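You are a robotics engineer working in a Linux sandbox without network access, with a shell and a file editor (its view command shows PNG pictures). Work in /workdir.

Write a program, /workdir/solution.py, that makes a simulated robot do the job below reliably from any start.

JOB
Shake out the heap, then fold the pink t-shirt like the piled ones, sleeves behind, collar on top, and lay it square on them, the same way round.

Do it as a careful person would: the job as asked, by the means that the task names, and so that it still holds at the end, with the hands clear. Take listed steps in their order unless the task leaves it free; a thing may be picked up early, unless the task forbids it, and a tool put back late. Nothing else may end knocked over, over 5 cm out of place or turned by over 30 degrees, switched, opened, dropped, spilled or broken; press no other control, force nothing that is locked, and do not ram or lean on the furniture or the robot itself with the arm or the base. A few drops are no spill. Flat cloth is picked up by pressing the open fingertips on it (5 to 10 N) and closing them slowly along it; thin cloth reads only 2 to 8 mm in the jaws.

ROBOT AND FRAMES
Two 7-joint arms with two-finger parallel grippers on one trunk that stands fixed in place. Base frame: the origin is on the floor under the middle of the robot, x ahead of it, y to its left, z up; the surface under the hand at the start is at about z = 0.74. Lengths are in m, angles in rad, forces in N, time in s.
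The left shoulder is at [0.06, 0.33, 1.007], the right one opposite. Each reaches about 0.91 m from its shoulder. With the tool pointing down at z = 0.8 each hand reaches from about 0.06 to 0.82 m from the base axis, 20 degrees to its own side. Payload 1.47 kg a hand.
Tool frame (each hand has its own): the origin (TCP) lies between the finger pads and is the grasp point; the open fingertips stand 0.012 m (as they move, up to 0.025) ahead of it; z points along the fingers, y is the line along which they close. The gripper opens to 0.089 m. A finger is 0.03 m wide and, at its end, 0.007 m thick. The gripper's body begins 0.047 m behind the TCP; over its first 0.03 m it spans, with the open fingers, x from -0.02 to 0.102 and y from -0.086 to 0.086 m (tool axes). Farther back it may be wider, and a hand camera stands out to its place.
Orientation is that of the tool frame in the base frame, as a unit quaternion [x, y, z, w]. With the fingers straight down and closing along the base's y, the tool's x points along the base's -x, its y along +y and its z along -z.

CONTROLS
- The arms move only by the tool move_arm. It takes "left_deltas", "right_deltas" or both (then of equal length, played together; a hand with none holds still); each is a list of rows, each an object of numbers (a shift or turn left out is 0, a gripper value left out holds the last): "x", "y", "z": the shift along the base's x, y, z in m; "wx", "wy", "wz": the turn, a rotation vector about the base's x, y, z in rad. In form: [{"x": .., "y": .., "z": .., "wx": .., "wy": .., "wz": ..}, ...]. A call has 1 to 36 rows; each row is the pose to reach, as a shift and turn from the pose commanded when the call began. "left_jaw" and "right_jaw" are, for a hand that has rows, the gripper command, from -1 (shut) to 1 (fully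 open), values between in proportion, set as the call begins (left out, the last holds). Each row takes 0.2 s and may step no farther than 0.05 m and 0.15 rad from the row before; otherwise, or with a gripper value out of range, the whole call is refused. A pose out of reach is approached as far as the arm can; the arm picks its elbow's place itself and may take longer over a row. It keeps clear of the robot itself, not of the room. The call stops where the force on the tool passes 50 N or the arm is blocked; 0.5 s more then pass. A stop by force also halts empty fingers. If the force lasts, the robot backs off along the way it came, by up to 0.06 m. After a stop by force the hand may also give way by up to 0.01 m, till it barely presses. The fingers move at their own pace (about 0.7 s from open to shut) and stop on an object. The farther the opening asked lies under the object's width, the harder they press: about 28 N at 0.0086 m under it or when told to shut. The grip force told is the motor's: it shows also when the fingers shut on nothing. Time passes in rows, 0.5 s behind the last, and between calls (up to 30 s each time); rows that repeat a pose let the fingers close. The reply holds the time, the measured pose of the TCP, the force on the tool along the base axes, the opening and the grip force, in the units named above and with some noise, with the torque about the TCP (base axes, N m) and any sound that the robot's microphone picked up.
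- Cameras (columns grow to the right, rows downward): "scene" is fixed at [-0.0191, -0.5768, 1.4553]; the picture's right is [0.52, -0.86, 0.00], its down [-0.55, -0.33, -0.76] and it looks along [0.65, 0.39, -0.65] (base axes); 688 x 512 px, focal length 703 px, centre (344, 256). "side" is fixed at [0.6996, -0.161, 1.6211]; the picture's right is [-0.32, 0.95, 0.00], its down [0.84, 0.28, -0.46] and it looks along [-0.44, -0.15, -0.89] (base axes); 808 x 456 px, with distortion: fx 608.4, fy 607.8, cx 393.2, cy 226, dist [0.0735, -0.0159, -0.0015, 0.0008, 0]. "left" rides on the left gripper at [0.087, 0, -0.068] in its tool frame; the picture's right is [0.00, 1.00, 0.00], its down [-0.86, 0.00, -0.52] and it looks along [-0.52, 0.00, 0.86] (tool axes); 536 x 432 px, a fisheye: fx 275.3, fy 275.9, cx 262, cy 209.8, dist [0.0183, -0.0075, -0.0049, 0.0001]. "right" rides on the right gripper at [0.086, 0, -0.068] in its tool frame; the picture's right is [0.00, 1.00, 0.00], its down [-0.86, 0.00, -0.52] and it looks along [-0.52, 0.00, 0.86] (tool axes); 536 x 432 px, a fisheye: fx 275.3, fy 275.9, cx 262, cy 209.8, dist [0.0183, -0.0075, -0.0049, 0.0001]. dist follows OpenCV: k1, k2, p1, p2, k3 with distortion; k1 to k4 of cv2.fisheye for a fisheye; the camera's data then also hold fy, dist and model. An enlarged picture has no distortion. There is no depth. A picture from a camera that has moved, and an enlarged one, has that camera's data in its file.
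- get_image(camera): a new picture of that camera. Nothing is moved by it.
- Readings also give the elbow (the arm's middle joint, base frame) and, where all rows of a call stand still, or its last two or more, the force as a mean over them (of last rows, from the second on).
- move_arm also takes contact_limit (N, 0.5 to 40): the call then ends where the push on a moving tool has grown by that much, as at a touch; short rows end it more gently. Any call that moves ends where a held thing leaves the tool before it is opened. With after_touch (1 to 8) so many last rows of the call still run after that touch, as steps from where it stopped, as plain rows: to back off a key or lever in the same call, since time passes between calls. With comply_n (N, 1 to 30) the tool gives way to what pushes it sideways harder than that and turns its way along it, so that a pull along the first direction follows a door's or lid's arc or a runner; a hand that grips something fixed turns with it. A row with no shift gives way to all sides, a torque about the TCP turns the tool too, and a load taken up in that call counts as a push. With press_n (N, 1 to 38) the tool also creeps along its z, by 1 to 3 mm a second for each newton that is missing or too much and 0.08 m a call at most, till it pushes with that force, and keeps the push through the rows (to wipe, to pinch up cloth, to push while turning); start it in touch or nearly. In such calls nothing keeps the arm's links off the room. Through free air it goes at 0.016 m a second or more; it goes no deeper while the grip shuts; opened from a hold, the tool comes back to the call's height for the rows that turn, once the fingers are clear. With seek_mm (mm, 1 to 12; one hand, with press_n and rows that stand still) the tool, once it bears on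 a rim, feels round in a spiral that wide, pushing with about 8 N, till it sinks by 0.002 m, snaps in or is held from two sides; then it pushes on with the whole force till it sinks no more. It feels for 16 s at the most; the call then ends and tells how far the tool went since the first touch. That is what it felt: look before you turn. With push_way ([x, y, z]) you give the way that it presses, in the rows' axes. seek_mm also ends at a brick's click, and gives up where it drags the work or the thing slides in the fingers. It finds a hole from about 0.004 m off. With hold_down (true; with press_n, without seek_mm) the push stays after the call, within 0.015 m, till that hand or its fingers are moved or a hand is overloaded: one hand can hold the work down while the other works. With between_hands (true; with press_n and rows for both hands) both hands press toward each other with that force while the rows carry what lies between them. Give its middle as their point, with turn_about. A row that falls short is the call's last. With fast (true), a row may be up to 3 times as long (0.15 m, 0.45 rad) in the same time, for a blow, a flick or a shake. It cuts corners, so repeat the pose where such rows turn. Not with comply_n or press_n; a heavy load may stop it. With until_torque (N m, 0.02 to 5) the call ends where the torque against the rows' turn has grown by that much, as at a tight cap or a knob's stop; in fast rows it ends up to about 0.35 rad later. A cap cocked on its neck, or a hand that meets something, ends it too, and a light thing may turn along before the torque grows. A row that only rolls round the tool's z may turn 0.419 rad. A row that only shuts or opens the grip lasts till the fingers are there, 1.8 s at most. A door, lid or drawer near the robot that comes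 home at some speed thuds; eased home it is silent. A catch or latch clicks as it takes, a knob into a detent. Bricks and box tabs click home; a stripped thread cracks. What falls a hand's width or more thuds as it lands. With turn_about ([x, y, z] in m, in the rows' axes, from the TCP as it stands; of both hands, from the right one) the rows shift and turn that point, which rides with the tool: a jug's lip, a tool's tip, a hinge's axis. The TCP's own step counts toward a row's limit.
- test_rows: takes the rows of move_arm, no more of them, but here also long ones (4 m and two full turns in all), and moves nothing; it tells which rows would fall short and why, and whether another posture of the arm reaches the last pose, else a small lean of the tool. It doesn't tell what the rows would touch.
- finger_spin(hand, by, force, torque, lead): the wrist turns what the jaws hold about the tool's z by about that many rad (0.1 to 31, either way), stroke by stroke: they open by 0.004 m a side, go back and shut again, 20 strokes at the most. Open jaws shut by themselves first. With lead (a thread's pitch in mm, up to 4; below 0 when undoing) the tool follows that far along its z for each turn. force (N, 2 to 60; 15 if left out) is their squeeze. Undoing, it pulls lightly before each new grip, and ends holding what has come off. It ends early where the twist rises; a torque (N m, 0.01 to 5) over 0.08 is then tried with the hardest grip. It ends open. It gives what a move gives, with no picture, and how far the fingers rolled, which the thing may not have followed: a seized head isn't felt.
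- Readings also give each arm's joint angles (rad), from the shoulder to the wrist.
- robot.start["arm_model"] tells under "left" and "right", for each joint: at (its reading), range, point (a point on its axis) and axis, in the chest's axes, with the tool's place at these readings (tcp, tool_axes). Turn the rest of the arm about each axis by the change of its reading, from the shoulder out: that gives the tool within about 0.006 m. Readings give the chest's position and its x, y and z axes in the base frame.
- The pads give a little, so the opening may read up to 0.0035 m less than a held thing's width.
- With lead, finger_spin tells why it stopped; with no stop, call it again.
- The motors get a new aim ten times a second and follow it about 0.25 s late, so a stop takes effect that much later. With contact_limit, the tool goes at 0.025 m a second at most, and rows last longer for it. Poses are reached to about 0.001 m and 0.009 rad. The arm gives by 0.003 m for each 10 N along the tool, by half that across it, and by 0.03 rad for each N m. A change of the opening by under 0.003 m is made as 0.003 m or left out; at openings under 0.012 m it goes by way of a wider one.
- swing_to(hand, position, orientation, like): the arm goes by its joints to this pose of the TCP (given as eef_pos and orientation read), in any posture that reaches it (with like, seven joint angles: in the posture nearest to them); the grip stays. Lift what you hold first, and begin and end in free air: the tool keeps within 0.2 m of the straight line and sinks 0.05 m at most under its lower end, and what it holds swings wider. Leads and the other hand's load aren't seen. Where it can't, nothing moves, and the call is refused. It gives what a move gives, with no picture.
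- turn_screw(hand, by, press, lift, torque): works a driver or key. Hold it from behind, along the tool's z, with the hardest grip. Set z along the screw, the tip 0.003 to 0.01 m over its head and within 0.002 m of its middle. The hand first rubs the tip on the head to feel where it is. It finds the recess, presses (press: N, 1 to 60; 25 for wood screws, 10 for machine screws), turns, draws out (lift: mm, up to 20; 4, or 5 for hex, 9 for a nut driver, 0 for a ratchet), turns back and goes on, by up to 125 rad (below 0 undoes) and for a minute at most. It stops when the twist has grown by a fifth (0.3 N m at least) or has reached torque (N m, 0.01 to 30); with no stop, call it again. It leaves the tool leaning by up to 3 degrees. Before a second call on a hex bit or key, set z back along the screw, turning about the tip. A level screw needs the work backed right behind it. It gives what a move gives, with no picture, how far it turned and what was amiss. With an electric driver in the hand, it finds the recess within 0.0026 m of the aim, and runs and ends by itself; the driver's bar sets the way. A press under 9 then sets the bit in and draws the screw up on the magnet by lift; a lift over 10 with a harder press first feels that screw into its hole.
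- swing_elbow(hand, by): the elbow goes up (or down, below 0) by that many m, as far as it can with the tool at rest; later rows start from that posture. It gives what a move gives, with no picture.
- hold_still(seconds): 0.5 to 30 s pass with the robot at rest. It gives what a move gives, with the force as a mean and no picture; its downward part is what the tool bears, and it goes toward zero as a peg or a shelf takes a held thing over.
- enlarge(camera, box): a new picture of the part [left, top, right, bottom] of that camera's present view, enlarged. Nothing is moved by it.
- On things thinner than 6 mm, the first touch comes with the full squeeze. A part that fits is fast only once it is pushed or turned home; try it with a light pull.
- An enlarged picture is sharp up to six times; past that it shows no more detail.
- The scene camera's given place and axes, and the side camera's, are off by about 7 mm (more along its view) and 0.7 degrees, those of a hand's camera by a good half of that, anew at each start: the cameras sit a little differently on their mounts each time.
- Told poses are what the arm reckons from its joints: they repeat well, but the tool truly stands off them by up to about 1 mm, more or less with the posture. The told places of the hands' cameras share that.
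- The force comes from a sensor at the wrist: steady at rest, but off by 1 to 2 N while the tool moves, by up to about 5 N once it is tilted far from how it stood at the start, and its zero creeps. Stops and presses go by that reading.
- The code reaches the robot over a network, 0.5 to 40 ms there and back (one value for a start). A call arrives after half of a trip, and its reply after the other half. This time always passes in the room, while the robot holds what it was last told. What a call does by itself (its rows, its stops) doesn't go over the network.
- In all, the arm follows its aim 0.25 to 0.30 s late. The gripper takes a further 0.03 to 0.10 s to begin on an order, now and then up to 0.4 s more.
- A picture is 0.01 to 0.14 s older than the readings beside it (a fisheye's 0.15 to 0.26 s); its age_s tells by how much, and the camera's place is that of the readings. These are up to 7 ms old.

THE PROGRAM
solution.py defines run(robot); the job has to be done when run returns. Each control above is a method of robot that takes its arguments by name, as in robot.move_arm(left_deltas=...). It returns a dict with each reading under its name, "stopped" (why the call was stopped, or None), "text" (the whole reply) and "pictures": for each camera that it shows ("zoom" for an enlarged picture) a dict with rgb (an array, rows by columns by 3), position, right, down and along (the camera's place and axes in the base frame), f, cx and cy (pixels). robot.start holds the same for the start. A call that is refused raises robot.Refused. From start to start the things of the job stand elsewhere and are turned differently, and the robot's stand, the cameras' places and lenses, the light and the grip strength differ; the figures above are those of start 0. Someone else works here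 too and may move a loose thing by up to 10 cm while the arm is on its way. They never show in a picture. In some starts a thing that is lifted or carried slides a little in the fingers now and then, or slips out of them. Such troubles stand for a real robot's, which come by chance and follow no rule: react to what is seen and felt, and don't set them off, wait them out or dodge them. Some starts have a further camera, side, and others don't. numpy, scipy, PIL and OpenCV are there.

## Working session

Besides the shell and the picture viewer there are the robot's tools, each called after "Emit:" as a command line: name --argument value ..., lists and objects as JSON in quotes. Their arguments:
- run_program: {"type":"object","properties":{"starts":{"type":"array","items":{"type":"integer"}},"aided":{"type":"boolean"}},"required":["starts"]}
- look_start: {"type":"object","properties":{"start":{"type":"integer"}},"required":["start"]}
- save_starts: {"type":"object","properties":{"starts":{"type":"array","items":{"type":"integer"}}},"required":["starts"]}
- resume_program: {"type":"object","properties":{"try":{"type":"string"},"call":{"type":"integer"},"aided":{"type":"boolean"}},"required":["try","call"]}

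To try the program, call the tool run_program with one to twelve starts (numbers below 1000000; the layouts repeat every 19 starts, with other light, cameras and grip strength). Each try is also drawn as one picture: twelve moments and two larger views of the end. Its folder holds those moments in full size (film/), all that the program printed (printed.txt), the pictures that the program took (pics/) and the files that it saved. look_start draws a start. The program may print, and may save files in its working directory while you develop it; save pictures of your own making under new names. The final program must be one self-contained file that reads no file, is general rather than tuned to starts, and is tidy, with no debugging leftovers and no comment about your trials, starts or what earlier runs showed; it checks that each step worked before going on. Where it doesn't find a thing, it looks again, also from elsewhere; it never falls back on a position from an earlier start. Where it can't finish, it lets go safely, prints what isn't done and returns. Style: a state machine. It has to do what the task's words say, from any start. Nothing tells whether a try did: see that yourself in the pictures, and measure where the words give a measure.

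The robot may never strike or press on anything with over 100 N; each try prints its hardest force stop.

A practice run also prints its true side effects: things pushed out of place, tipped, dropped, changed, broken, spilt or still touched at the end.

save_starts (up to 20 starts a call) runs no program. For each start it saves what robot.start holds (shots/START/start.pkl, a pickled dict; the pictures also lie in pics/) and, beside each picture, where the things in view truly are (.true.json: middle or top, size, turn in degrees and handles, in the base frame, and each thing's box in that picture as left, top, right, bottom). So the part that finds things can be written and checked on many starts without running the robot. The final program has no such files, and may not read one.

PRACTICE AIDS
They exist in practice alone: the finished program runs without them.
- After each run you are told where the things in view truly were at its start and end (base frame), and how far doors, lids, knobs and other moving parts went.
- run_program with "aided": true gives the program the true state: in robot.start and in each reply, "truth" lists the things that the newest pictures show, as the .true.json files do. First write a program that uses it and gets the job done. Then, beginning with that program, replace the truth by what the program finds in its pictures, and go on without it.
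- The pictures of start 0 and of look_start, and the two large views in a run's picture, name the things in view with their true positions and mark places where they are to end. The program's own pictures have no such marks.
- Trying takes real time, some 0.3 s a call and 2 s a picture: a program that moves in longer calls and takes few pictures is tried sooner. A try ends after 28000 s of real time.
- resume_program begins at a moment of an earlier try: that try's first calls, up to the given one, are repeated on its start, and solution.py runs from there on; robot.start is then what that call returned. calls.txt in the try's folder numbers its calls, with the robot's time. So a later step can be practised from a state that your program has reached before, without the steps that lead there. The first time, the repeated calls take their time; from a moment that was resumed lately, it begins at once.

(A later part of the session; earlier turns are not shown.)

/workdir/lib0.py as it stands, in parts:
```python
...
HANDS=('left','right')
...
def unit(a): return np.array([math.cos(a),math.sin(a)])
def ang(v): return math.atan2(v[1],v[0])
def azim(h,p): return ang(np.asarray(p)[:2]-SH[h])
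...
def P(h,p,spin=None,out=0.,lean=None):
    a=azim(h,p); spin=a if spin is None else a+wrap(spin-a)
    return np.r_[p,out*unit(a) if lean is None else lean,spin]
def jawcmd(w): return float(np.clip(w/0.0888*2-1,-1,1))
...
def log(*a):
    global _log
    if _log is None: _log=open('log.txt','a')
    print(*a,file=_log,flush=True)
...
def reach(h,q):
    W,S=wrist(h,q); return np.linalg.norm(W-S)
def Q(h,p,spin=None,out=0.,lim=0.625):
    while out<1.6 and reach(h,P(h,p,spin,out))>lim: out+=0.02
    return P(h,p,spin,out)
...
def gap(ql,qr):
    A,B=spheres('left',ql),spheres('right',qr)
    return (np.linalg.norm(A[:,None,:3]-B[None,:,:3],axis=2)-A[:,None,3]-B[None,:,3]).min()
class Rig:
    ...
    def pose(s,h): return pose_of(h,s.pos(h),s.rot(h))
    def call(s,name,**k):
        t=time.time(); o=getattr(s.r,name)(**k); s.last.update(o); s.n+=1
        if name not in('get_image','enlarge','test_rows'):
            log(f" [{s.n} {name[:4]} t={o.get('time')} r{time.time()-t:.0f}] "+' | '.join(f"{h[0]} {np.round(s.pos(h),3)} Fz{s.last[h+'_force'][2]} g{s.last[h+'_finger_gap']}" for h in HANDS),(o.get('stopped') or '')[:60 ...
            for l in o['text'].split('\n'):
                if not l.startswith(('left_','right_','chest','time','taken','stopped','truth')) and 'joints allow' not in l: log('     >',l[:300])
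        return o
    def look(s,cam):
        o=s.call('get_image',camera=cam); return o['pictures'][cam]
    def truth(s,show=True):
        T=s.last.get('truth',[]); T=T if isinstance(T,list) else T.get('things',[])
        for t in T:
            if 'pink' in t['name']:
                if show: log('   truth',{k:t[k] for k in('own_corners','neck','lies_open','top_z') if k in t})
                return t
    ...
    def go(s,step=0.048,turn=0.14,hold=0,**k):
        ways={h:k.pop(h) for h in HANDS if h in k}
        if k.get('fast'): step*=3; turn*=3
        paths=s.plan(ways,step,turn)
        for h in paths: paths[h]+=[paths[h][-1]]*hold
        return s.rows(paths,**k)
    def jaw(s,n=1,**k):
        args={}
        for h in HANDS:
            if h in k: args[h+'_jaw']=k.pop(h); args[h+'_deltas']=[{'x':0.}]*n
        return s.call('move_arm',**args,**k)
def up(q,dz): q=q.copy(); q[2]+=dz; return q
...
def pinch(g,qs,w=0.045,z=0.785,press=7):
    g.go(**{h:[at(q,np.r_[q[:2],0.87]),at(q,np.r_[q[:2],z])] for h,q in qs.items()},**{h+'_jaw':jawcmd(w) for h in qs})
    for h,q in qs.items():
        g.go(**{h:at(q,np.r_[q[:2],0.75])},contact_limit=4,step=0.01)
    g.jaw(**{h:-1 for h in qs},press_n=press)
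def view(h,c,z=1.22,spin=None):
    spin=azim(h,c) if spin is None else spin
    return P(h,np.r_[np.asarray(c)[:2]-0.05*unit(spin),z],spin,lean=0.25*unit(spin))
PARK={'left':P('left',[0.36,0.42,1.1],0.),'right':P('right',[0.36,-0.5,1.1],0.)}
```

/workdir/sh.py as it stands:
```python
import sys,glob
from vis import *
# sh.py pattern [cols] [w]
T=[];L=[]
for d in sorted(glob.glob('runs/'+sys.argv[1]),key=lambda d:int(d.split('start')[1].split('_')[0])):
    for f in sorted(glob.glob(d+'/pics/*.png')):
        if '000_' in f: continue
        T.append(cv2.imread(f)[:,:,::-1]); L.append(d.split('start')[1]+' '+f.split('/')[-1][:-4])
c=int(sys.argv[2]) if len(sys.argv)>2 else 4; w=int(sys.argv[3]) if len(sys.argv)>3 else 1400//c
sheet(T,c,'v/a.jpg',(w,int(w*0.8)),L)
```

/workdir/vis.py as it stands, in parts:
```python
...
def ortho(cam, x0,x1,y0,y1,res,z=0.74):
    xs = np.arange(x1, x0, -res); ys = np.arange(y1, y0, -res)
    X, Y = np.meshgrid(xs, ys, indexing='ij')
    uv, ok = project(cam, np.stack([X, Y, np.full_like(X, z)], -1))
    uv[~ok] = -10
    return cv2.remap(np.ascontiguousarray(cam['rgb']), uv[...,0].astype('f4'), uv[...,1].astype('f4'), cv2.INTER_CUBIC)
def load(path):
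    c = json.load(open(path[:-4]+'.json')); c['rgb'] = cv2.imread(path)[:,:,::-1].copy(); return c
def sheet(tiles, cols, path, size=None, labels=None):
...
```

Emit:
run_program --starts '[0,19,38,57]' --aided true

```text
start 0: the program ran to its end; ended at 48 s after 24 calls; force stops 0; side effects: none; picture: runs/004_start0/film.png
truly, at the start (base frame, m): pink t-shirt middle [0.555, -0.416, 0.766], its own corners (two of the hem, then the upper outer ends) [[0.572, -0.425, 0.741], [0.543, -0.364, 0.741], [0.525, -0.326, 0.745], [0.614, -0.496, 0.741]], the middle of its top edge [0.565, -0.302, 0.741], 23% lying open; folded teal t-shirt middle [0.441, -0.633, 0.771], turned -89.0 degrees; folded purple t-shirt middle [0.448, -0.632, 0.75], turned -90.0 degrees
truly, at the end (base frame, m): pink t-shirt middle [0.384, -0.145, 0.747], its own corners (two of the hem, then the upper outer ends) [[0.529, -0.348, 0.75], [0.606, -0.061, 0.746], [0.316, 0.119, 0.758], [0.315, -0.3, 0.755]], the middle of its top edge [0.388, -0.124, 0.75], 69% lying open; folded teal t-shirt middle [0.441, -0.633, 0.771], turned -89.0 degrees; folded purple t-shirt middle [0.448, -0.632, 0.75], turned -90.0 degrees

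start 19: the program ran to its end; ended at 53 s after 24 calls; force stops 0; side effects: none; picture: runs/004_start19/film.png
truly, at the start (base frame, m): pink t-shirt middle [0.555, -0.416, 0.766], its own corners (two of the hem, then the upper outer ends) [[0.572, -0.425, 0.741], [0.543, -0.364, 0.741], [0.525, -0.326, 0.745], [0.614, -0.496, 0.741]], the middle of its top edge [0.565, -0.302, 0.741], 23% lying open; folded teal t-shirt middle [0.441, -0.633, 0.771], turned -89.0 degrees; folded purple t-shirt middle [0.448, -0.632, 0.75], turned -90.0 degrees
truly, at the end (base frame, m): pink t-shirt middle [0.456, -0.299, 0.758], its own corners (two of the hem, then the upper outer ends) [[0.525, -0.282, 0.793], [0.485, -0.329, 0.742], [0.513, -0.231, 0.741], [0.322, -0.282, 0.763]], the middle of its top edge [0.467, -0.313, 0.754], 31% lying open; folded teal t-shirt middle [0.441, -0.633, 0.771], turned -89.0 degrees; folded purple t-shirt middle [0.448, -0.632, 0.75], turned -90.0 degrees

start 38: the program ran to its end; ended at 53 s after 24 calls; force stops 0; side effects: none; picture: runs/004_start38/film.png
truly, at the start (base frame, m): pink t-shirt middle [0.555, -0.417, 0.766], its own corners (two of the hem, then the upper outer ends) [[0.572, -0.425, 0.741], [0.543, -0.365, 0.741], [0.525, -0.327, 0.745], [0.614, -0.496, 0.741]], the middle of its top edge [0.565, -0.302, 0.741], 23% lying open; folded teal t-shirt middle [0.441, -0.633, 0.771], turned -89.0 degrees; folded purple t-shirt middle [0.448, -0.632, 0.75], turned -90.0 degrees
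truly, at the end (base frame, m): pink t-shirt middle [0.583, -0.132, 0.747], its own corners (two of the hem, then the upper outer ends) [[0.398, -0.304, 0.742], [0.376, -0.001, 0.752], [0.7, 0.114, 0.751], [0.676, -0.29, 0.744]], the middle of its top edge [0.597, -0.111, 0.742], 72% lying open; folded teal t-shirt middle [0.441, -0.633, 0.771], turned -89.0 degrees; folded purple t-shirt middle [0.448, -0.632, 0.75], turned -90.0 degrees

start 57: the program ran to its end; ended at 44 s after 22 calls; force stops 1, the hardest at 50 N; side effects: none; picture: runs/004_start57/film.png
truly, at the start (base frame, m): pink t-shirt middle [0.555, -0.417, 0.766], its own corners (two of the hem, then the upper outer ends) [[0.572, -0.425, 0.741], [0.543, -0.365, 0.741], [0.525, -0.327, 0.745], [0.614, -0.496, 0.741]], the middle of its top edge [0.565, -0.302, 0.741], 23% lying open; folded teal t-shirt middle [0.441, -0.633, 0.771], turned -89.0 degrees; folded purple t-shirt middle [0.448, -0.632, 0.75], turned -90.0 degrees
truly, at the end (base frame, m): pink t-shirt middle [0.467, -0.269, 0.758], its own corners (two of the hem, then the upper outer ends) [[0.391, -0.304, 0.77], [0.308, -0.349, 0.742], [0.454, -0.195, 0.741], [0.669, -0.275, 0.741]], the middle of its top edge [0.458, -0.229, 0.759], 37% lying open; folded teal t-shirt middle [0.441, -0.633, 0.771], turned -89.0 degrees; folded purple t-shirt middle [0.448, -0.632, 0.75], turned -90.0 degrees
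```

```bash
cd /workdir; cat runs/004_start0/log.txt | cut -c1-220; python3 sh.py '004*' 5 310
```

```text
   truth {'own_corners': [[0.572, -0.425, 0.741], [0.543, -0.364, 0.741], [0.525, -0.326, 0.745], [0.614, -0.496, 0.741]], 'neck': [0.565, -0.302, 0.741], 'lies_open': 0.23, 'top_z': 0.813}
 [1 move t=3.6 r2] l [0.36  0.419 1.1  ] Fz-0.1 g0.0888 | r [ 0.627 -0.499  0.951] Fz-0.2 g0.0888 
 [2 move t=5.8 r6] l [0.36  0.419 1.1  ] Fz0.0 g0.0888 | r [ 0.629 -0.496  0.785] Fz0.1 g0.0452 
 [3 move t=7.5 r9] l [0.36  0.419 1.1  ] Fz0.2 g0.0888 | r [ 0.63  -0.497  0.768] Fz1.8 g0.0452 stopped in row 3 (right hand): the force on the tool changed
 [4 move t=9.3 r11] l [0.36  0.419 1.1  ] Fz0.0 g0.0888 | r [ 0.63  -0.498  0.77 ] Fz6.7 g0.006 
 [5 move t=13.9 r35] l [0.36  0.419 1.1  ] Fz0.1 g0.0888 | r [0.5   0.101 1.245] Fz-1.0 g0.0056 
 [6 move t=17.8 r31] l [0.36  0.419 1.1  ] Fz0.0 g0.0888 | r [ 0.499 -0.33   0.8  ] Fz0.3 g0.0052 
 [7 move t=20.1 r16] l [0.46  0.059 1.219] Fz-0.1 g0.0888 | r [ 0.499 -0.33   0.8  ] Fz-0.2 g0.0052 
   truth {'own_corners': [[0.541, -0.106, 0.76], [0.482, -0.094, 0.741], [0.379, 0.06, 0.752], [0.493, -0.328, 0.764]], 'neck': [0.511, -0.135, 0.768], 'lies_open': 0.32, 'top_z': 0.798}
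 [9 move t=25.5 r37] l [0.386 0.044 0.785] Fz0.1 g0.0396 | r [ 0.499 -0.33   0.8  ] Fz-0.1 g0.0052 
 [10 move t=27.2 r11] l [0.388 0.043 0.768] Fz2.3 g0.04 | r [ 0.499 -0.33   0.8  ] Fz-0.1 g0.0052 stopped in row 3 (left hand): the force on the tool changed 
 [11 move t=28.8 r12] l [0.388 0.043 0.768] Fz6.6 g0.0032 | r [ 0.499 -0.33   0.8  ] Fz-0.1 g0.0052 
 [12 move t=31.8 r21] l [0.619 0.076 1.197] Fz-0.2 g0.0032 | r [ 0.62  -0.274  1.2  ] Fz-0.3 g0.0052 
 [13 move t=33.0 r7] l [0.621 0.085 1.199] Fz-0.3 g0.0032 | r [ 0.62  -0.285  1.2  ] Fz-0.4 g0.0056 
[0.1, -0.1, -0.3] [0.1, 0.4, -0.4]
 [14 move t=34.2 r7] l [0.62  0.092 1.2  ] Fz-0.3 g0.0032 | r [ 0.62  -0.293  1.2  ] Fz-0.1 g0.0056 
[0.1, -0.1, -0.3] [0.2, 0.3, -0.1]
 [15 move t=35.4 r7] l [0.62 0.1  1.2 ] Fz-0.1 g0.0032 | r [ 0.621 -0.3    1.2  ] Fz-0.4 g0.0056 
[0.1, -0.4, -0.1] [0.0, 1.0, -0.4]
   truth {'own_corners': [[0.602, -0.314, 0.91], [0.611, -0.032, 0.868], [0.615, 0.115, 1.186], [0.62, -0.298, 1.163]], 'neck': [0.631, -0.115, 1.094], 'lies_open': 0.15, 'top_z': 1.199}
 [18 move t=38.0 r16] l [0.62 0.1  1.2 ] Fz-1.0 g0.0032 | r [ 0.62 -0.3   1.2 ] Fz-0.8 g0.0056 
 [19 move t=42.4 r33] l [0.32  0.099 0.781] Fz0.0 g0.0032 | r [ 0.32  -0.299  0.781] Fz0.1 g0.0056 
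 [20 move t=44.0 r10] l [0.32  0.099 0.781] Fz-0.1 g0.0448 | r [ 0.321 -0.3    0.78 ] Fz0.0 g0.0444 
 [21 move t=45.2 r6] l [0.32  0.099 0.881] Fz-0.4 g0.0448 | r [ 0.32 -0.3   0.88] Fz0.1 g0.0444 
 [22 move t=47.9 r5] l [ 0.5   -0.049  1.221] Fz0.0 g0.0888 | r [ 0.36  -0.5    1.101] Fz-0.2 g0.0444 
   truth {'own_corners': [[0.529, -0.348, 0.75], [0.606, -0.061, 0.746], [0.316, 0.119, 0.758], [0.315, -0.3, 0.755]], 'neck': [0.388, -0.124, 0.75], 'lies_open': 0.69, 'top_z': 0.781}
```

View /workdir/v/a.jpg

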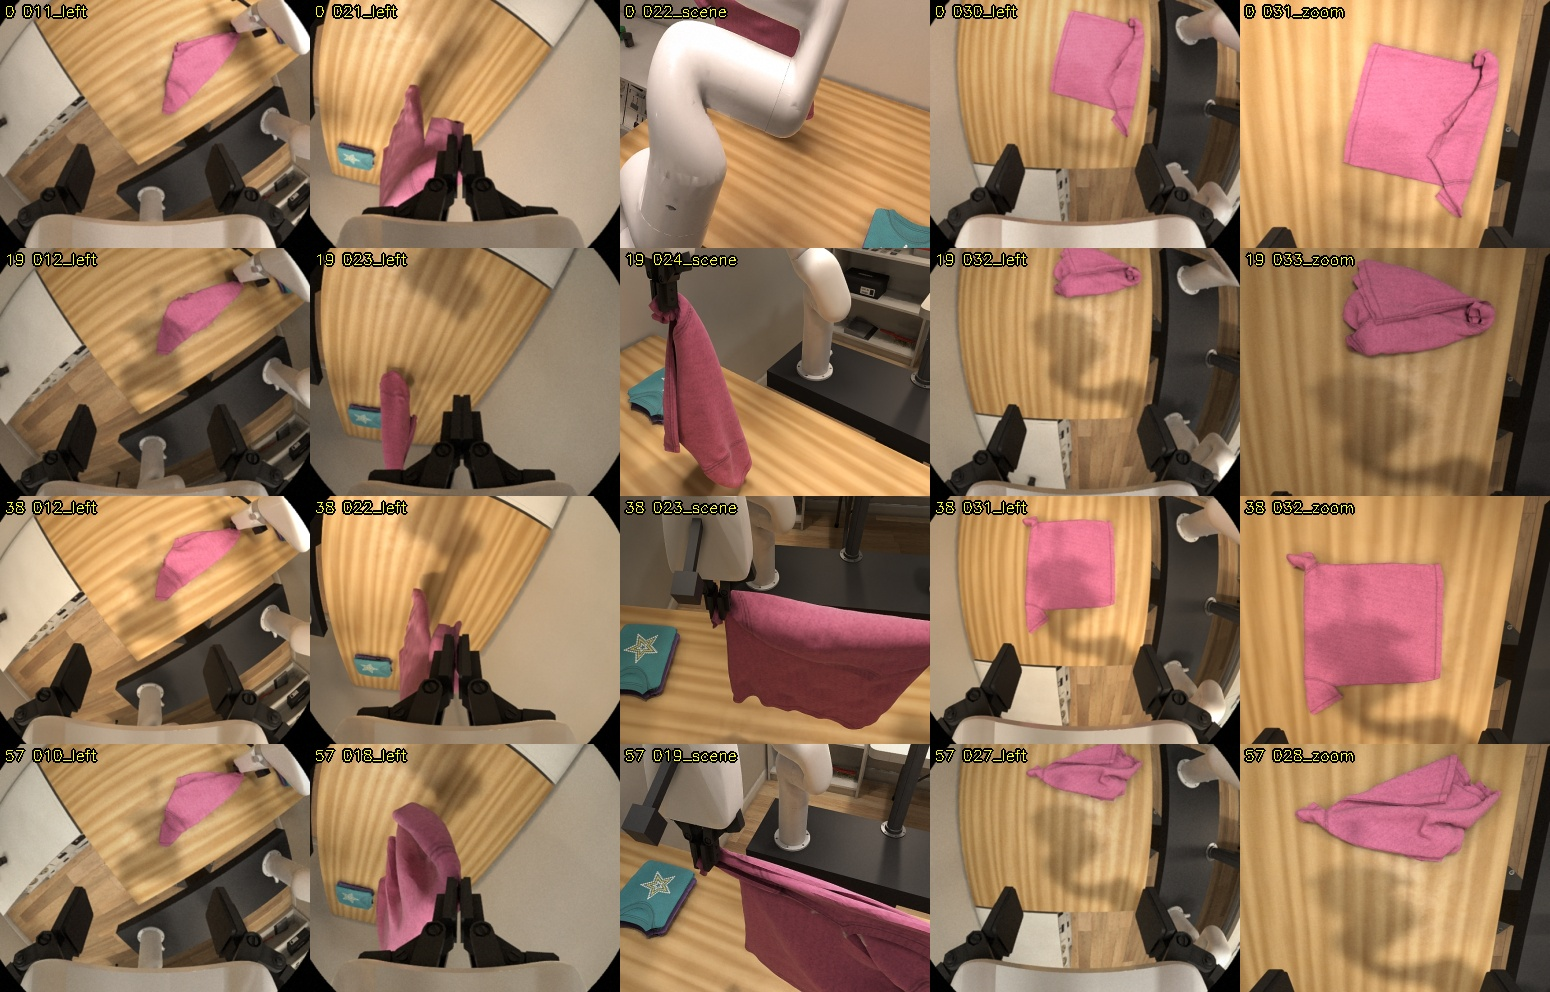

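```bash
cd /workdir; grep -n -B3 -A3 "passed" runs/004_start57/log.txt | cut -c1-200; cat >> lib0.py <<'EOF'
def survey(g,c,h='left',spin=None,tag=''):
    o=[k for k in HANDS if k!=h][0]
    g.go(**{h:view(h,c,spin=spin),o:PARK[o],h+'_jaw':1},fast=True,hold=1)
    g.look(h); t=g.truth()
    g.call('enlarge',camera=h,box=[110,0,420,280]); return t
EOF
cat > solution.py <<'EOF'
import sys
sys.path.insert(0,'/workdir')
from lib0 import *
def run(robot):
    g=Rig(robot); g.look('left'); t=g.truth()
    O=np.array(t['own_corners'])[:,:2]; qs={}
    for h,k in (('left',1),('right',0)):
        e=O[1-k]-O[k]; e/=np.linalg.norm(e); n=np.array([e[1],-e[0]]); n*=np.sign(n@(O[2]-O[k]))
        p=O[k]+e*0.018+n*0.018
        qs[h]=P(h,np.r_[p,0.9],0.)
    g.go(**{h:up(q,0.05) for h,q in qs.items()},fast=True)
    pinch(g,qs,w=0.035)
    D=np.linalg.norm(qs['left'][:2]-qs['right'][:2]); yc=-0.12
    def both(x,z,D=D): return dict(left=Q('left',[x,yc+D/2,z],0.),right=Q('right',[x,yc-D/2,z],0.))
    def seq(*w): return {h:[both(*a)[h] for a in w] for h in HANDS}
    g.go(**seq((0.5,1.0),(0.62,1.22)),hold=2); log(g.last['left_force'],g.last['right_force'])
    g.look('scene'); g.truth()
    g.go(**seq((0.70,1.17),(0.68,1.10),(0.45,0.86),(0.30,0.78)))
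    g.jaw(left=0,right=0)
    g.go(left=up(g.pose('left'),0.1),right=up(g.pose('right'),0.1))
    survey(g,[0.48,yc],spin=-np.pi/2)
EOF
```

```text
17-   SHORT left 0.006 0.02 [0.346, 0.36, 0.105, 0.984, -0.042, 1.515, 2.498]
18-[-2.6, -35.4, -0.1] [2.4, 35.6, -0.3]
19-   truth {'own_corners': [[0.57, -0.236, 0.919], [0.58, -0.059, 0.874], [0.581, 0.079, 1.029], [0.616, -0.283, 1.168]], 'neck': [0.628, -0.03, 1.141], 'lies_open': 0.17, 'top_z': 1.199}
20: [16 move t=32.8 r14] l [0.62  0.087 1.074] Fz-1.4 g0.0 | r [ 0.623 -0.302  1.079] Fz3.7 g0.0048 stopped in row 3 (left hand): the force on the tool passed i
21-     > stops so far: 1, the hardest at 50 N
22- [17 move t=37.7 r32] l [0.68  0.088 0.782] Fz0.1 g0.0 | r [ 0.677 -0.28   0.777] Fz0.0 g0.0048 
23-     > stops so far: 1, the hardest at 50 N
```

Emit:
resume_program --try "004_start38" --call 24 --aided true

```text
start 38: the program ran to its end; ended at 80 s after 14 calls; force stops 0; side effects: none; picture: runs/005_start38/film.png
truly, at the start (base frame, m): pink t-shirt middle [0.555, -0.417, 0.766], its own corners (two of the hem, then the upper outer ends) [[0.572, -0.425, 0.741], [0.543, -0.365, 0.741], [0.525, -0.327, 0.745], [0.614, -0.496, 0.741]], the middle of its top edge [0.565, -0.302, 0.741], 23% lying open; folded teal t-shirt middle [0.441, -0.633, 0.771], turned -89.0 degrees; folded purple t-shirt middle [0.448, -0.632, 0.75], turned -90.0 degrees
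truly, at the end (base frame, m): pink t-shirt middle [0.499, -0.116, 0.746], its own corners (two of the hem, then the upper outer ends) [[0.277, -0.266, 0.742], [0.277, 0.038, 0.743], [0.567, 0.064, 0.743], [0.6, -0.313, 0.748]], the middle of its top edge [0.695, -0.118, 0.749], 90% lying open; folded teal t-shirt middle [0.441, -0.633, 0.771], turned -89.0 degrees; folded purple t-shirt middle [0.448, -0.632, 0.75], turned -90.0 degrees
```

```bash
cd /workdir; ls runs; cat runs/005*/log.txt | cut -c1-220; ls runs/005*/pics | grep png | tr '\n' ' '
```

```text
002_start0
003_start0
003_start19
003_start38
003_start57
004_start0
004_start19
004_start38
004_start57
005_start38
   truth {'own_corners': [[0.398, -0.304, 0.742], [0.376, -0.001, 0.752], [0.7, 0.114, 0.751], [0.676, -0.29, 0.744]], 'neck': [0.597, -0.111, 0.742], 'lies_open': 0.72, 'top_z': 0.78}
 [2 move t=54.8 r1] l [ 0.395 -0.017  0.95 ] Fz-0.3 g0.0889 | r [ 0.415 -0.285  0.95 ] Fz0.1 g0.0439 
 [3 move t=56.9 r4] l [ 0.396 -0.018  0.786] Fz-0.2 g0.0351 | r [ 0.415 -0.284  0.785] Fz0.1 g0.0351 
 [4 move t=58.6 r5] l [ 0.396 -0.018  0.768] Fz1.7 g0.0351 | r [ 0.415 -0.284  0.785] Fz0.1 g0.0351 stopped in row 3 (left hand): the force on the tool changed 
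 [5 move t=60.3 r7] l [ 0.396 -0.018  0.768] Fz1.1 g0.0351 | r [ 0.415 -0.284  0.767] Fz2.1 g0.0351 stopped in row 3 (right hand): the force on the tool changed
 [6 move t=65.8 r28] l [ 0.397 -0.02   0.767] Fz6.8 g0.0036 | r [ 0.415 -0.284  0.767] Fz7.0 g0.0036 
 [7 move t=69.4 r17] l [0.619 0.017 1.215] Fz-0.1 g0.0036 | r [ 0.619 -0.254  1.218] Fz-0.1 g0.0031 
[0.2, -1.3, -0.1] [-0.2, 1.2, -0.1]
   truth {'own_corners': [[0.609, -0.254, 1.189], [0.61, 0.021, 1.178], [0.612, 0.049, 0.894], [0.609, -0.298, 0.905]], 'neck': [0.647, -0.107, 0.83], 'lies_open': 0.16, 'top_z': 1.215}
 [9 move t=74.3 r23] l [0.3   0.013 0.78 ] Fz0.0 g0.0036 | r [ 0.301 -0.255  0.78 ] Fz0.0 g0.0031 
 [10 move t=76.2 r6] l [0.3   0.014 0.78 ] Fz-0.1 g0.0437 | r [ 0.3   -0.255  0.78 ] Fz0.1 g0.0447 
 [11 move t=77.4 r2] l [0.3   0.013 0.88 ] Fz-0.1 g0.0437 | r [ 0.3   -0.254  0.88 ] Fz0.1 g0.0447 
 [12 move t=79.7 r2] l [ 0.48 -0.07  1.22] Fz-0.2 g0.0889 | r [ 0.36 -0.5   1.1 ] Fz0.3 g0.0447 
   truth {'own_corners': [[0.277, -0.266, 0.742], [0.277, 0.038, 0.743], [0.567, 0.064, 0.743], [0.6, -0.313, 0.748]], 'neck': [0.695, -0.118, 0.749], 'lies_open': 0.9, 'top_z': 0.772}
033_zoom.png 034_left.png 043_scene.png 049_left.png 050_zoom.png 
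```

```bash
cd /workdir; python3 -c "
from vis import *
c=load('runs/005_start38/pics/050_zoom.png'); print({k:v for k,v in c.items() if k!='rgb'},c['rgb'].shape)
a=ortho(c,0.2,0.8,-0.42,0.18,0.0007)
s=cv2.resize(cv2.imread('runs/005_start38/pics/043_scene.png')[:,:,::-1],(600,446)); b=np.zeros((a.shape[0],600,3),np.uint8); b[:446]=s
cv2.imwrite('v/a.jpg',np.hstack([a,b])[:,:,::-1])
"
```

```text
{'position': [0.4794, -0.1372, 1.3066], 'right': [-1.0, 0.0053, 0.0006], 'down': [0.0052, 0.9573, 0.2892], 'along': [0.001, 0.2892, -0.9573], 'f': 329.2, 'cx': 260.8, 'cy': 402.0, 'age_s': 0.226} (536, 536, 3)
```

View /workdir/v/a.jpg

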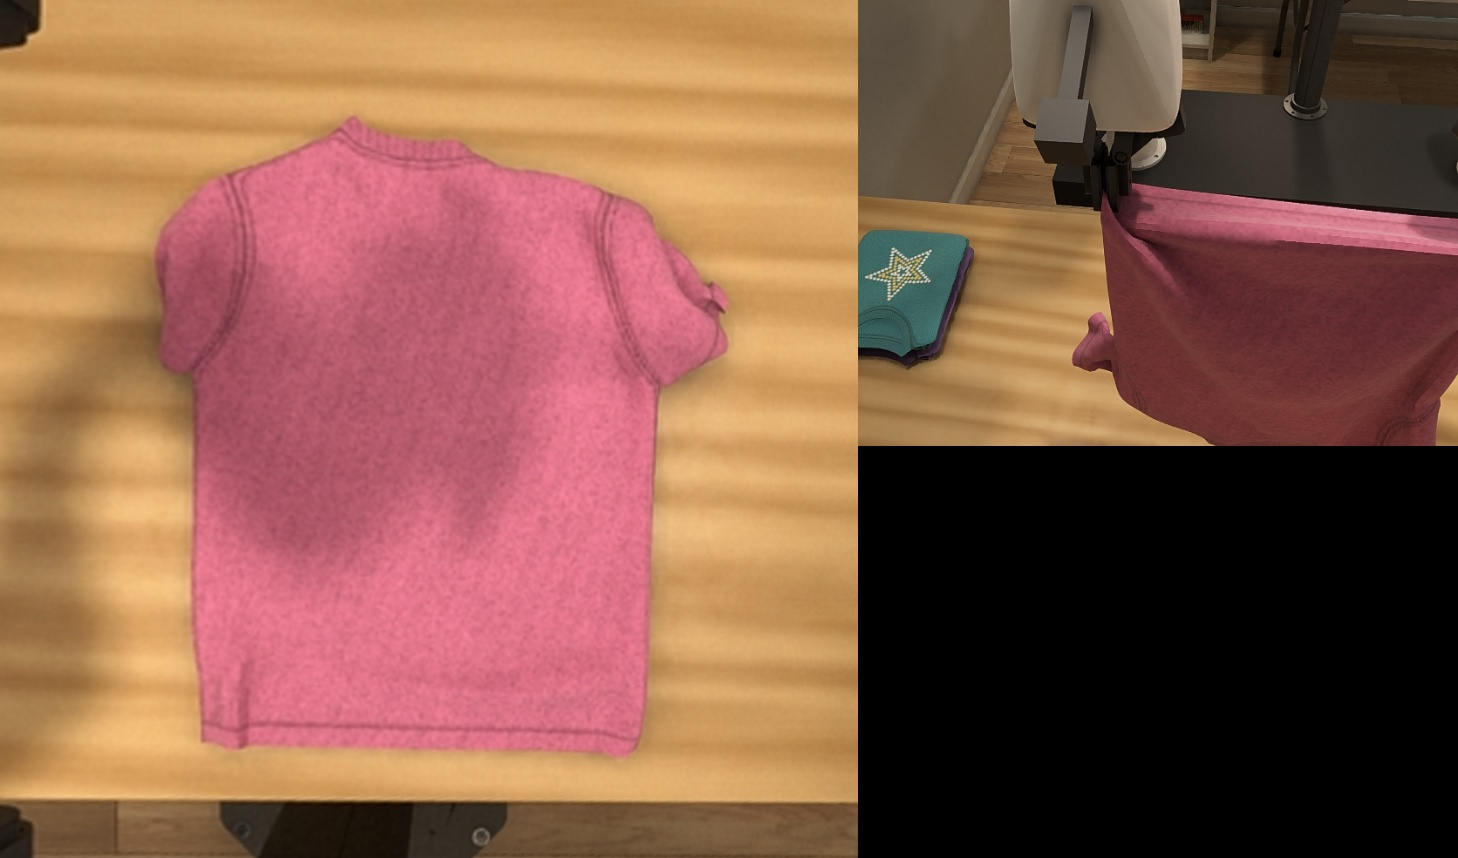

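```bash
cd /workdir
cat > feas.py <<'EOF'
from lib0 import *
import itertools
def ok2(pairs):
    # pairs: list of (pA,pB) 3D; best over assignment
    best=(-9,None)
    for sw in (0,1):
        m=9; lean=0
        for a,b in pairs:
            if sw: a,b=b,a
            v=ang(a[:2]-b[:2])
            ql,qr=Q('left',a,azim('left',a)+0.8),Q('right',b,azim('right',b)-0.8)
            if max(reach('left',ql),reach('right',qr))>0.63: m=-1
            m=min(m,gap(ql,qr))
            if a[2]<0.8: lean=max(lean,np.hypot(*ql[3:5]),np.hypot(*qr[3:5]))
        best=max(best,(m,lean))
    return best
for c in ([0.47,-0.1],[0.5,0.0],[0.47,0.17],[0.57,0.05],[0.52,0.17]):
    print(c)
    for th in range(-90,91,15):
        u=unit(math.radians(th)); n=np.array([-u[1],u[0]]); c=np.array(c)
        pt=lambda s,t,z: np.r_[c+s*u+t*n,z]
        out=[]
        for sg in (1,-1):
            lay=ok2([(pt(sg*s,.135,z),pt(sg*s,-.135,z)) for s,z in((.2,1.15),(0,.95),(-.2,.78))])
            out.append(lay)
        f1=ok2([(pt(.17,t,z),pt(-.19,t,z)) for t,z in((.15,.77),(.09,.83),(.03,.77))])
        f2=ok2([(pt(.17,-t,z),pt(-.19,-t,z)) for t,z in((.15,.77),(.09,.83),(.03,.77))])
        print('  ',th,' '.join('%6.2f/%.2f'%x for x in out+[f1,f2]))
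EOF
python3 feas.py
```

```text
[0.47, -0.1]
   -90   0.00/0.00  -0.02/0.00   0.23/0.00   0.22/0.00
   -75   0.05/0.00   0.03/0.70   0.22/0.00   0.22/0.00
   -60   0.09/0.00   0.08/0.62   0.21/0.00   0.19/0.00
   -45   0.12/0.00   0.12/0.48   0.18/0.00   0.15/0.00
   -30   0.14/0.00   0.14/0.32   0.14/0.00   0.10/0.00
   -15   0.13/0.00   0.13/0.12   0.10/0.00   0.05/0.00
   0   0.13/0.00   0.13/0.00   0.05/0.02   0.09/0.60
   15   0.14/0.00   0.14/0.00   0.12/0.00   0.14/0.54
   30   0.11/0.00   0.11/0.00   0.17/0.00   0.19/0.42
   45   0.07/0.00   0.05/0.02   0.21/0.00   0.21/0.26
   60   0.04/0.00   0.00/0.06   0.23/0.00   0.23/0.08
   75   0.01/0.00  -0.03/0.04   0.22/0.00   0.23/0.00
   90  -0.02/0.00   0.00/0.00   0.23/0.00   0.23/0.00
[0.5, 0.0]
   -90  -0.02/0.00  -0.02/0.00   0.23/0.00   0.22/0.00
   -75   0.02/0.00  -0.01/0.42   0.23/0.00   0.23/0.00
   -60   0.06/0.00   0.04/0.40   0.22/0.02   0.21/0.00
   -45   0.10/0.00   0.10/0.32   0.20/0.16   0.18/0.00
   -30   0.13/0.00   0.13/0.22   0.16/0.26   0.14/0.00
   -15   0.14/0.00   0.14/0.06   0.11/0.32   0.08/0.00
   0   0.13/0.00   0.13/0.00   0.05/0.34   0.05/0.34
   15   0.14/0.00   0.14/0.06   0.08/0.00   0.11/0.32
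   30   0.13/0.00   0.13/0.22   0.14/0.00   0.16/0.26
   45   0.10/0.00   0.10/0.32   0.18/0.00   0.20/0.16
   60   0.06/0.00   0.04/0.40   0.21/0.00   0.22/0.02
   75   0.02/0.00  -0.01/0.42   0.23/0.00   0.23/0.00
   90  -0.02/0.00  -0.02/0.00   0.22/0.00   0.23/0.00
[0.47, 0.17]
   -90  -0.05/0.22  -0.06/0.00   0.23/0.00   0.22/0.00
   -75  -0.00/0.00  -0.03/0.00   0.23/0.04   0.22/0.00
   -60   0.02/0.00  -0.01/0.00   0.23/0.24   0.23/0.00
   -45   0.05/0.00   0.02/0.00   0.22/0.46   0.22/0.00
   -30   0.08/0.00   0.07/0.00   0.20/0.70   0.18/0.00
   -15   0.12/0.00   0.12/0.00  -0.03/0.18   0.13/0.04
   0   0.14/0.00   0.14/0.06  -0.01/0.00   0.07/0.20
   15   0.13/0.00   0.13/0.28   0.02/0.00   0.08/0.00
   30   0.14/0.00   0.14/0.52   0.05/0.00   0.12/0.00
   45   0.12/0.00   0.12/0.82   0.10/0.00   0.16/0.00
   60   0.10/0.00  -0.09/0.74   0.17/0.00   0.19/0.00
   75  -0.09/0.00  -0.09/0.46   0.20/0.00   0.21/0.00
   90  -0.06/0.00  -0.05/0.22   0.23/0.00   0.23/0.00
[0.57, 0.05]
   -90  -0.05/0.00  -0.04/0.00   0.23/0.00   0.22/0.00
   -75  -0.00/0.00  -0.01/0.58   0.23/0.18   0.23/0.00
   -60   0.04/0.00   0.02/0.60   0.22/0.40   0.22/0.00
   -45   0.08/0.00   0.08/0.56   0.20/0.60   0.19/0.00
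   -30   0.12/0.00   0.12/0.44   0.16/0.86   0.14/0.00
   -15   0.14/0.00   0.14/0.28  -0.09/0.18   0.07/0.14
   0   0.13/0.00   0.13/0.22  -0.04/0.10   0.02/0.50
   15   0.13/0.00   0.13/0.44   0.04/0.00   0.08/0.52
   30   0.14/0.00   0.14/0.68   0.11/0.00   0.14/0.48
   45   0.11/0.00  -0.12/0.66   0.16/0.00   0.18/0.38
   60  -0.11/0.18  -0.11/0.42   0.20/0.00   0.21/0.24
   75  -0.08/0.34  -0.08/0.20   0.23/0.00   0.23/0.08
   90  -0.04/0.00  -0.05/0.00   0.22/0.00   0.23/0.00
[0.52, 0.17]
   -90  -0.06/0.32  -0.06/0.00   0.23/0.00   0.23/0.00
   -75  -0.01/0.06  -0.03/0.08   0.23/0.22   0.22/0.00
   -60   0.02/0.00   0.01/0.12   0.23/0.46   0.23/0.00
   -45   0.05/0.00   0.04/0.12   0.22/0.78   0.21/0.00
   -30   0.09/0.00   0.08/0.06  -0.05/0.56   0.18/0.04
   -15   0.12/0.00   0.12/0.00  -0.05/0.28   0.12/0.22
   0   0.14/0.00   0.14/0.24  -0.03/0.02   0.05/0.38
   15   0.13/0.00   0.13/0.50   0.02/0.00   0.06/0.06
   30   0.14/0.00   0.14/0.90   0.07/0.00   0.11/0.06
   45  -1.00/0.00  -1.00/1.60   0.13/0.00   0.15/0.02
   60  -0.11/0.00  -1.00/1.60   0.17/0.00   0.19/0.00
   75  -0.11/0.00  -0.11/0.60   0.20/0.00   0.21/0.00
   90  -0.06/0.00  -0.06/0.32   0.23/0.00   0.23/0.00
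```

```bash
cd /workdir; tail -3 runs/005_start38/calls.txt; cat >> lib0.py <<'EOF'
def runno(): return int(os.path.basename(os.getcwd()).split('_')[0])
def fold(g,pts,close,tilt=0.,w=0.035,zend=0.775):
    """pts: {hand:(start xy,end xy,spin)}"""
    qs={h:P(h,np.r_[a,0.9],sp) for h,(a,b,sp) in pts.items()}
    g.go(**qs,fast=True,**{h+'_jaw':jawcmd(w) for h in qs})
    pinch(g,qs,w=w)
    ways={}
    for h,(a,b,sp) in pts.items():
        a,b=np.array(a),np.array(b); r=np.linalg.norm(b-a)/2; d=(b-a)/2/r; q=g.pose(h); ways[h]=[]
        for k in np.linspace(0,np.pi,9)[1:]:
            p=(a+b)/2-d*r*np.cos(k); z=q[2]+(zend-q[2])*k/np.pi+0.85*r*np.sin(k)
            ways[h].append(np.r_[p,z,d*tilt*k/np.pi,q[5]])
    g.go(**ways,step=0.025)
    g.jaw(**{h:jawcmd(0.03) for h in pts})
    g.go(**{h:up(g.pose(h),0.12) for h in pts})
EOF
cat > solution.py <<'EOF'
import sys
sys.path.insert(0,'/workdir')
from lib0 import *
def run(robot):
    g=Rig(robot); v=runno()%2; yc=-0.116; f=0.088
    def m(p,s): return (p,[p[0],2*(yc+s*f)-p[1]])
    sp=[0.,np.pi/2][v]
    fold(g,{'left':(*m([0.30,0.027],1),-sp),'right':(*m([0.60,0.055],1),sp)},0)
    survey(g,[0.48,yc],spin=-np.pi/2)
    fold(g,{'left':(*m([0.295,-0.255],-1),-sp),'right':(*m([0.575,-0.31],-1),sp)},0)
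    survey(g,[0.48,yc],spin=-np.pi/2)
EOF
```

```text
36 79.7 s move_arm
37 79.7 s get_image
38 79.7 s enlarge
```

Emit:
resume_program --try "005_start38" --call 38 --aided true

```text
start 38: the program crashed; ended at 99 s after 11 calls; force stops 0; side effects: none; picture: runs/006_start38/film.png
truly, at the start (base frame, m): pink t-shirt middle [0.555, -0.417, 0.766], its own corners (two of the hem, then the upper outer ends) [[0.572, -0.425, 0.741], [0.543, -0.365, 0.741], [0.525, -0.327, 0.745], [0.614, -0.496, 0.741]], the middle of its top edge [0.565, -0.302, 0.741], 23% lying open; folded teal t-shirt middle [0.441, -0.633, 0.771], turned -89.0 degrees; folded purple t-shirt middle [0.448, -0.632, 0.75], turned -90.0 degrees
truly, at the end (base frame, m): pink t-shirt middle [0.499, -0.142, 0.747], its own corners (two of the hem, then the upper outer ends) [[0.274, -0.252, 0.742], [0.283, -0.076, 0.761], [0.577, -0.09, 0.773], [0.599, -0.312, 0.751]], the middle of its top edge [0.695, -0.108, 0.743], 67% lying open; folded teal t-shirt middle [0.441, -0.633, 0.771], turned -89.0 degrees; folded purple t-shirt middle [0.448, -0.632, 0.75], turned -90.0 degrees
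Traceback (most recent call last):
  File "solution.py", line 10, in run
    fold(g,{'left':(*m([0.295,-0.255],-1),-sp),'right':(*m([0.575,-0.31],-1),sp)},0)
    ~~~~^^^^^^^^^^^^^^^^^^^^^^^^^^^^^^^^^^^^^^^^^^^^^^^^^^^^^^^^^^^^^^^^^^^^^^^^^^^^
  File "/workdir/lib0.py", line 132, in fold
    g.go(**qs,fast=True,**{h+'_jaw':jawcmd(w) for h in qs})
    ~~~~^^^^^^^^^^^^^^^^^^^^^^^^^^^^^^^^^^^^^^^^^^^^^^^^^^^
  File "/workdir/lib0.py", line 102, in go
    return s.rows(paths,**k)
           ~~~~~~^^^^^^^^^^^
  File "/workdir/lib0.py", line 72, in rows
    if m<-0.005: raise RuntimeError('arms would meet')
                 ^^^^^^^^^^^^^^^^^^^^^^^^^^^^^^^^^^^^^
RuntimeError: arms would meet
```

Emit:
resume_program --try "005_start38" --call 38 --aided true

```text
start 38: the program crashed; ended at 99 s after 11 calls; force stops 0; side effects: none; picture: runs/007_start38/film.png
truly, at the start (base frame, m): pink t-shirt middle [0.555, -0.417, 0.766], its own corners (two of the hem, then the upper outer ends) [[0.572, -0.425, 0.741], [0.543, -0.365, 0.741], [0.525, -0.327, 0.745], [0.614, -0.496, 0.741]], the middle of its top edge [0.565, -0.302, 0.741], 23% lying open; folded teal t-shirt middle [0.441, -0.633, 0.771], turned -89.0 degrees; folded purple t-shirt middle [0.448, -0.632, 0.75], turned -90.0 degrees
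truly, at the end (base frame, m): pink t-shirt middle [0.497, -0.156, 0.748], its own corners (two of the hem, then the upper outer ends) [[0.277, -0.267, 0.742], [0.29, -0.06, 0.752], [0.585, -0.092, 0.75], [0.6, -0.313, 0.749]], the middle of its top edge [0.692, -0.113, 0.742], 59% lying open; folded teal t-shirt middle [0.441, -0.633, 0.771], turned -89.0 degrees; folded purple t-shirt middle [0.448, -0.632, 0.75], turned -90.0 degrees
Traceback (most recent call last):
  File "solution.py", line 10, in run
    fold(g,{'left':(*m([0.295,-0.255],-1),-sp),'right':(*m([0.575,-0.31],-1),sp)},0)
    ~~~~^^^^^^^^^^^^^^^^^^^^^^^^^^^^^^^^^^^^^^^^^^^^^^^^^^^^^^^^^^^^^^^^^^^^^^^^^^^^
  File "/workdir/lib0.py", line 132, in fold
    g.go(**qs,fast=True,**{h+'_jaw':jawcmd(w) for h in qs})
    ~~~~^^^^^^^^^^^^^^^^^^^^^^^^^^^^^^^^^^^^^^^^^^^^^^^^^^^
  File "/workdir/lib0.py", line 102, in go
    return s.rows(paths,**k)
           ~~~~~~^^^^^^^^^^^
  File "/workdir/lib0.py", line 72, in rows
    if m<-0.005: raise RuntimeError('arms would meet')
                 ^^^^^^^^^^^^^^^^^^^^^^^^^^^^^^^^^^^^^
RuntimeError: arms would meet
```

```bash
cd /workdir; ls -la --time-style=full-iso runs/00[67]*/solution.py runs/00[67]*/log.txt; grep -h "CLOSE\|SHORT\|passed" runs/00[67]*/log.txt; cat > oz.py <<'EOF'
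import sys,glob
from vis import *
# oz.py pattern cols res [x0 x1 y0 y1]
T=[];L=[]
res=float(sys.argv[3]); B=[float(a) for a in sys.argv[4:8]] or [0.2,0.8,-0.42,0.18]
for d in sorted(glob.glob('runs/'+sys.argv[1]),key=lambda d:(d[5:8],int(d.split('start')[1].split('_')[0]))):
    F=sorted(glob.glob(d+'/pics/*zoom.png'))
    n0=min([int(f.split('/')[-1][:3]) for f in glob.glob(d+'/pics/*.png')])
    for f in F:
        if int(f.split('/')[-1][:3])==n0: continue
        T.append(ortho(load(f),*B,res,0.745)); L.append(d[5:]+' '+f.split('/')[-1][:3])
sheet(T,int(sys.argv[2]),'v/a.jpg',None,L)
EOF
python3 oz.py '00[67]*' 4 0.0015
```

```text
-rw-r--r-- 1 agent agent 1255 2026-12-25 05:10:30.294946469 +0000 runs/006_start38/log.txt
-rw-r--r-- 1 agent agent  440 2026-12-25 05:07:31.941729122 +0000 runs/006_start38/solution.py
-rw-r--r-- 1 agent agent 1263 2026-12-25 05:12:27.454946469 +0000 runs/007_start38/log.txt
-rw-r--r-- 1 agent agent  440 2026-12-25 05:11:00.029867099 +0000 runs/007_start38/solution.py
   CLOSE 0.02
   CLOSE 0.022
   CLOSE 0.017
   CLOSE -0.033
   CLOSE 0.02
   CLOSE 0.022
   CLOSE 0.028
   CLOSE 0.018
   CLOSE -0.033
```

View /workdir/v/a.jpg

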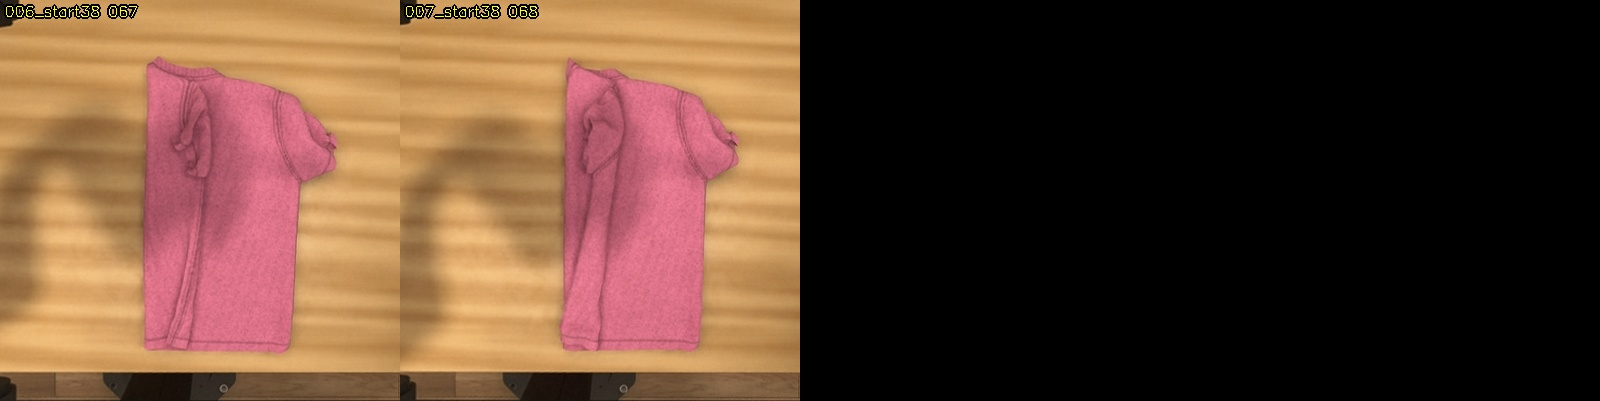

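```bash
cd /workdir; python3 oz.py '00[67]*' 2 0.0007 0.25 0.75 -0.35 0.05; grep -v truth runs/006*/log.txt | cut -c1-150
```

```text
   CLOSE 0.02
 [1 move t=82.3 r2] l [0.3   0.027 0.901] Fz-0.1 g0.0356 | r [0.6   0.054 0.9  ] Fz1.0 g0.0348 
   CLOSE 0.022
 [2 move t=84.2 r4] l [0.301 0.027 0.785] Fz-0.5 g0.0356 | r [0.6   0.056 0.785] Fz0.1 g0.0348 
 [3 move t=85.9 r6] l [0.3   0.026 0.767] Fz1.3 g0.0356 | r [0.6   0.056 0.785] Fz-0.1 g0.0348 stopped in row 3 (left hand): the force on the tool cha
 [4 move t=87.5 r8] l [0.3   0.026 0.768] Fz0.7 g0.0356 | r [0.6   0.056 0.77 ] Fz2.1 g0.0348 stopped in row 3 (right hand): the force on the tool cha
 [5 move t=89.3 r10] l [0.3   0.026 0.767] Fz6.2 g0.0031 | r [0.6   0.056 0.77 ] Fz6.5 g0.0052 
 [6 move t=93.0 r22] l [ 0.3   -0.082  0.774] Fz2.6 g0.0031 | r [ 0.6   -0.109  0.774] Fz6.7 g0.0052 
 [7 move t=95.3 r13] l [ 0.299 -0.082  0.773] Fz0.4 g0.0299 | r [ 0.6   -0.11   0.775] Fz0.5 g0.0299 
   CLOSE 0.017
 [8 move t=97.2 r8] l [ 0.299 -0.082  0.892] Fz0.0 g0.0299 | r [ 0.6   -0.112  0.889] Fz0.2 g0.0299 
 [9 move t=99.2 r2] l [ 0.48  -0.066  1.22 ] Fz-0.2 g0.0889 | r [ 0.359 -0.5    1.1  ] Fz0.0 g0.0299 
   CLOSE -0.033
```

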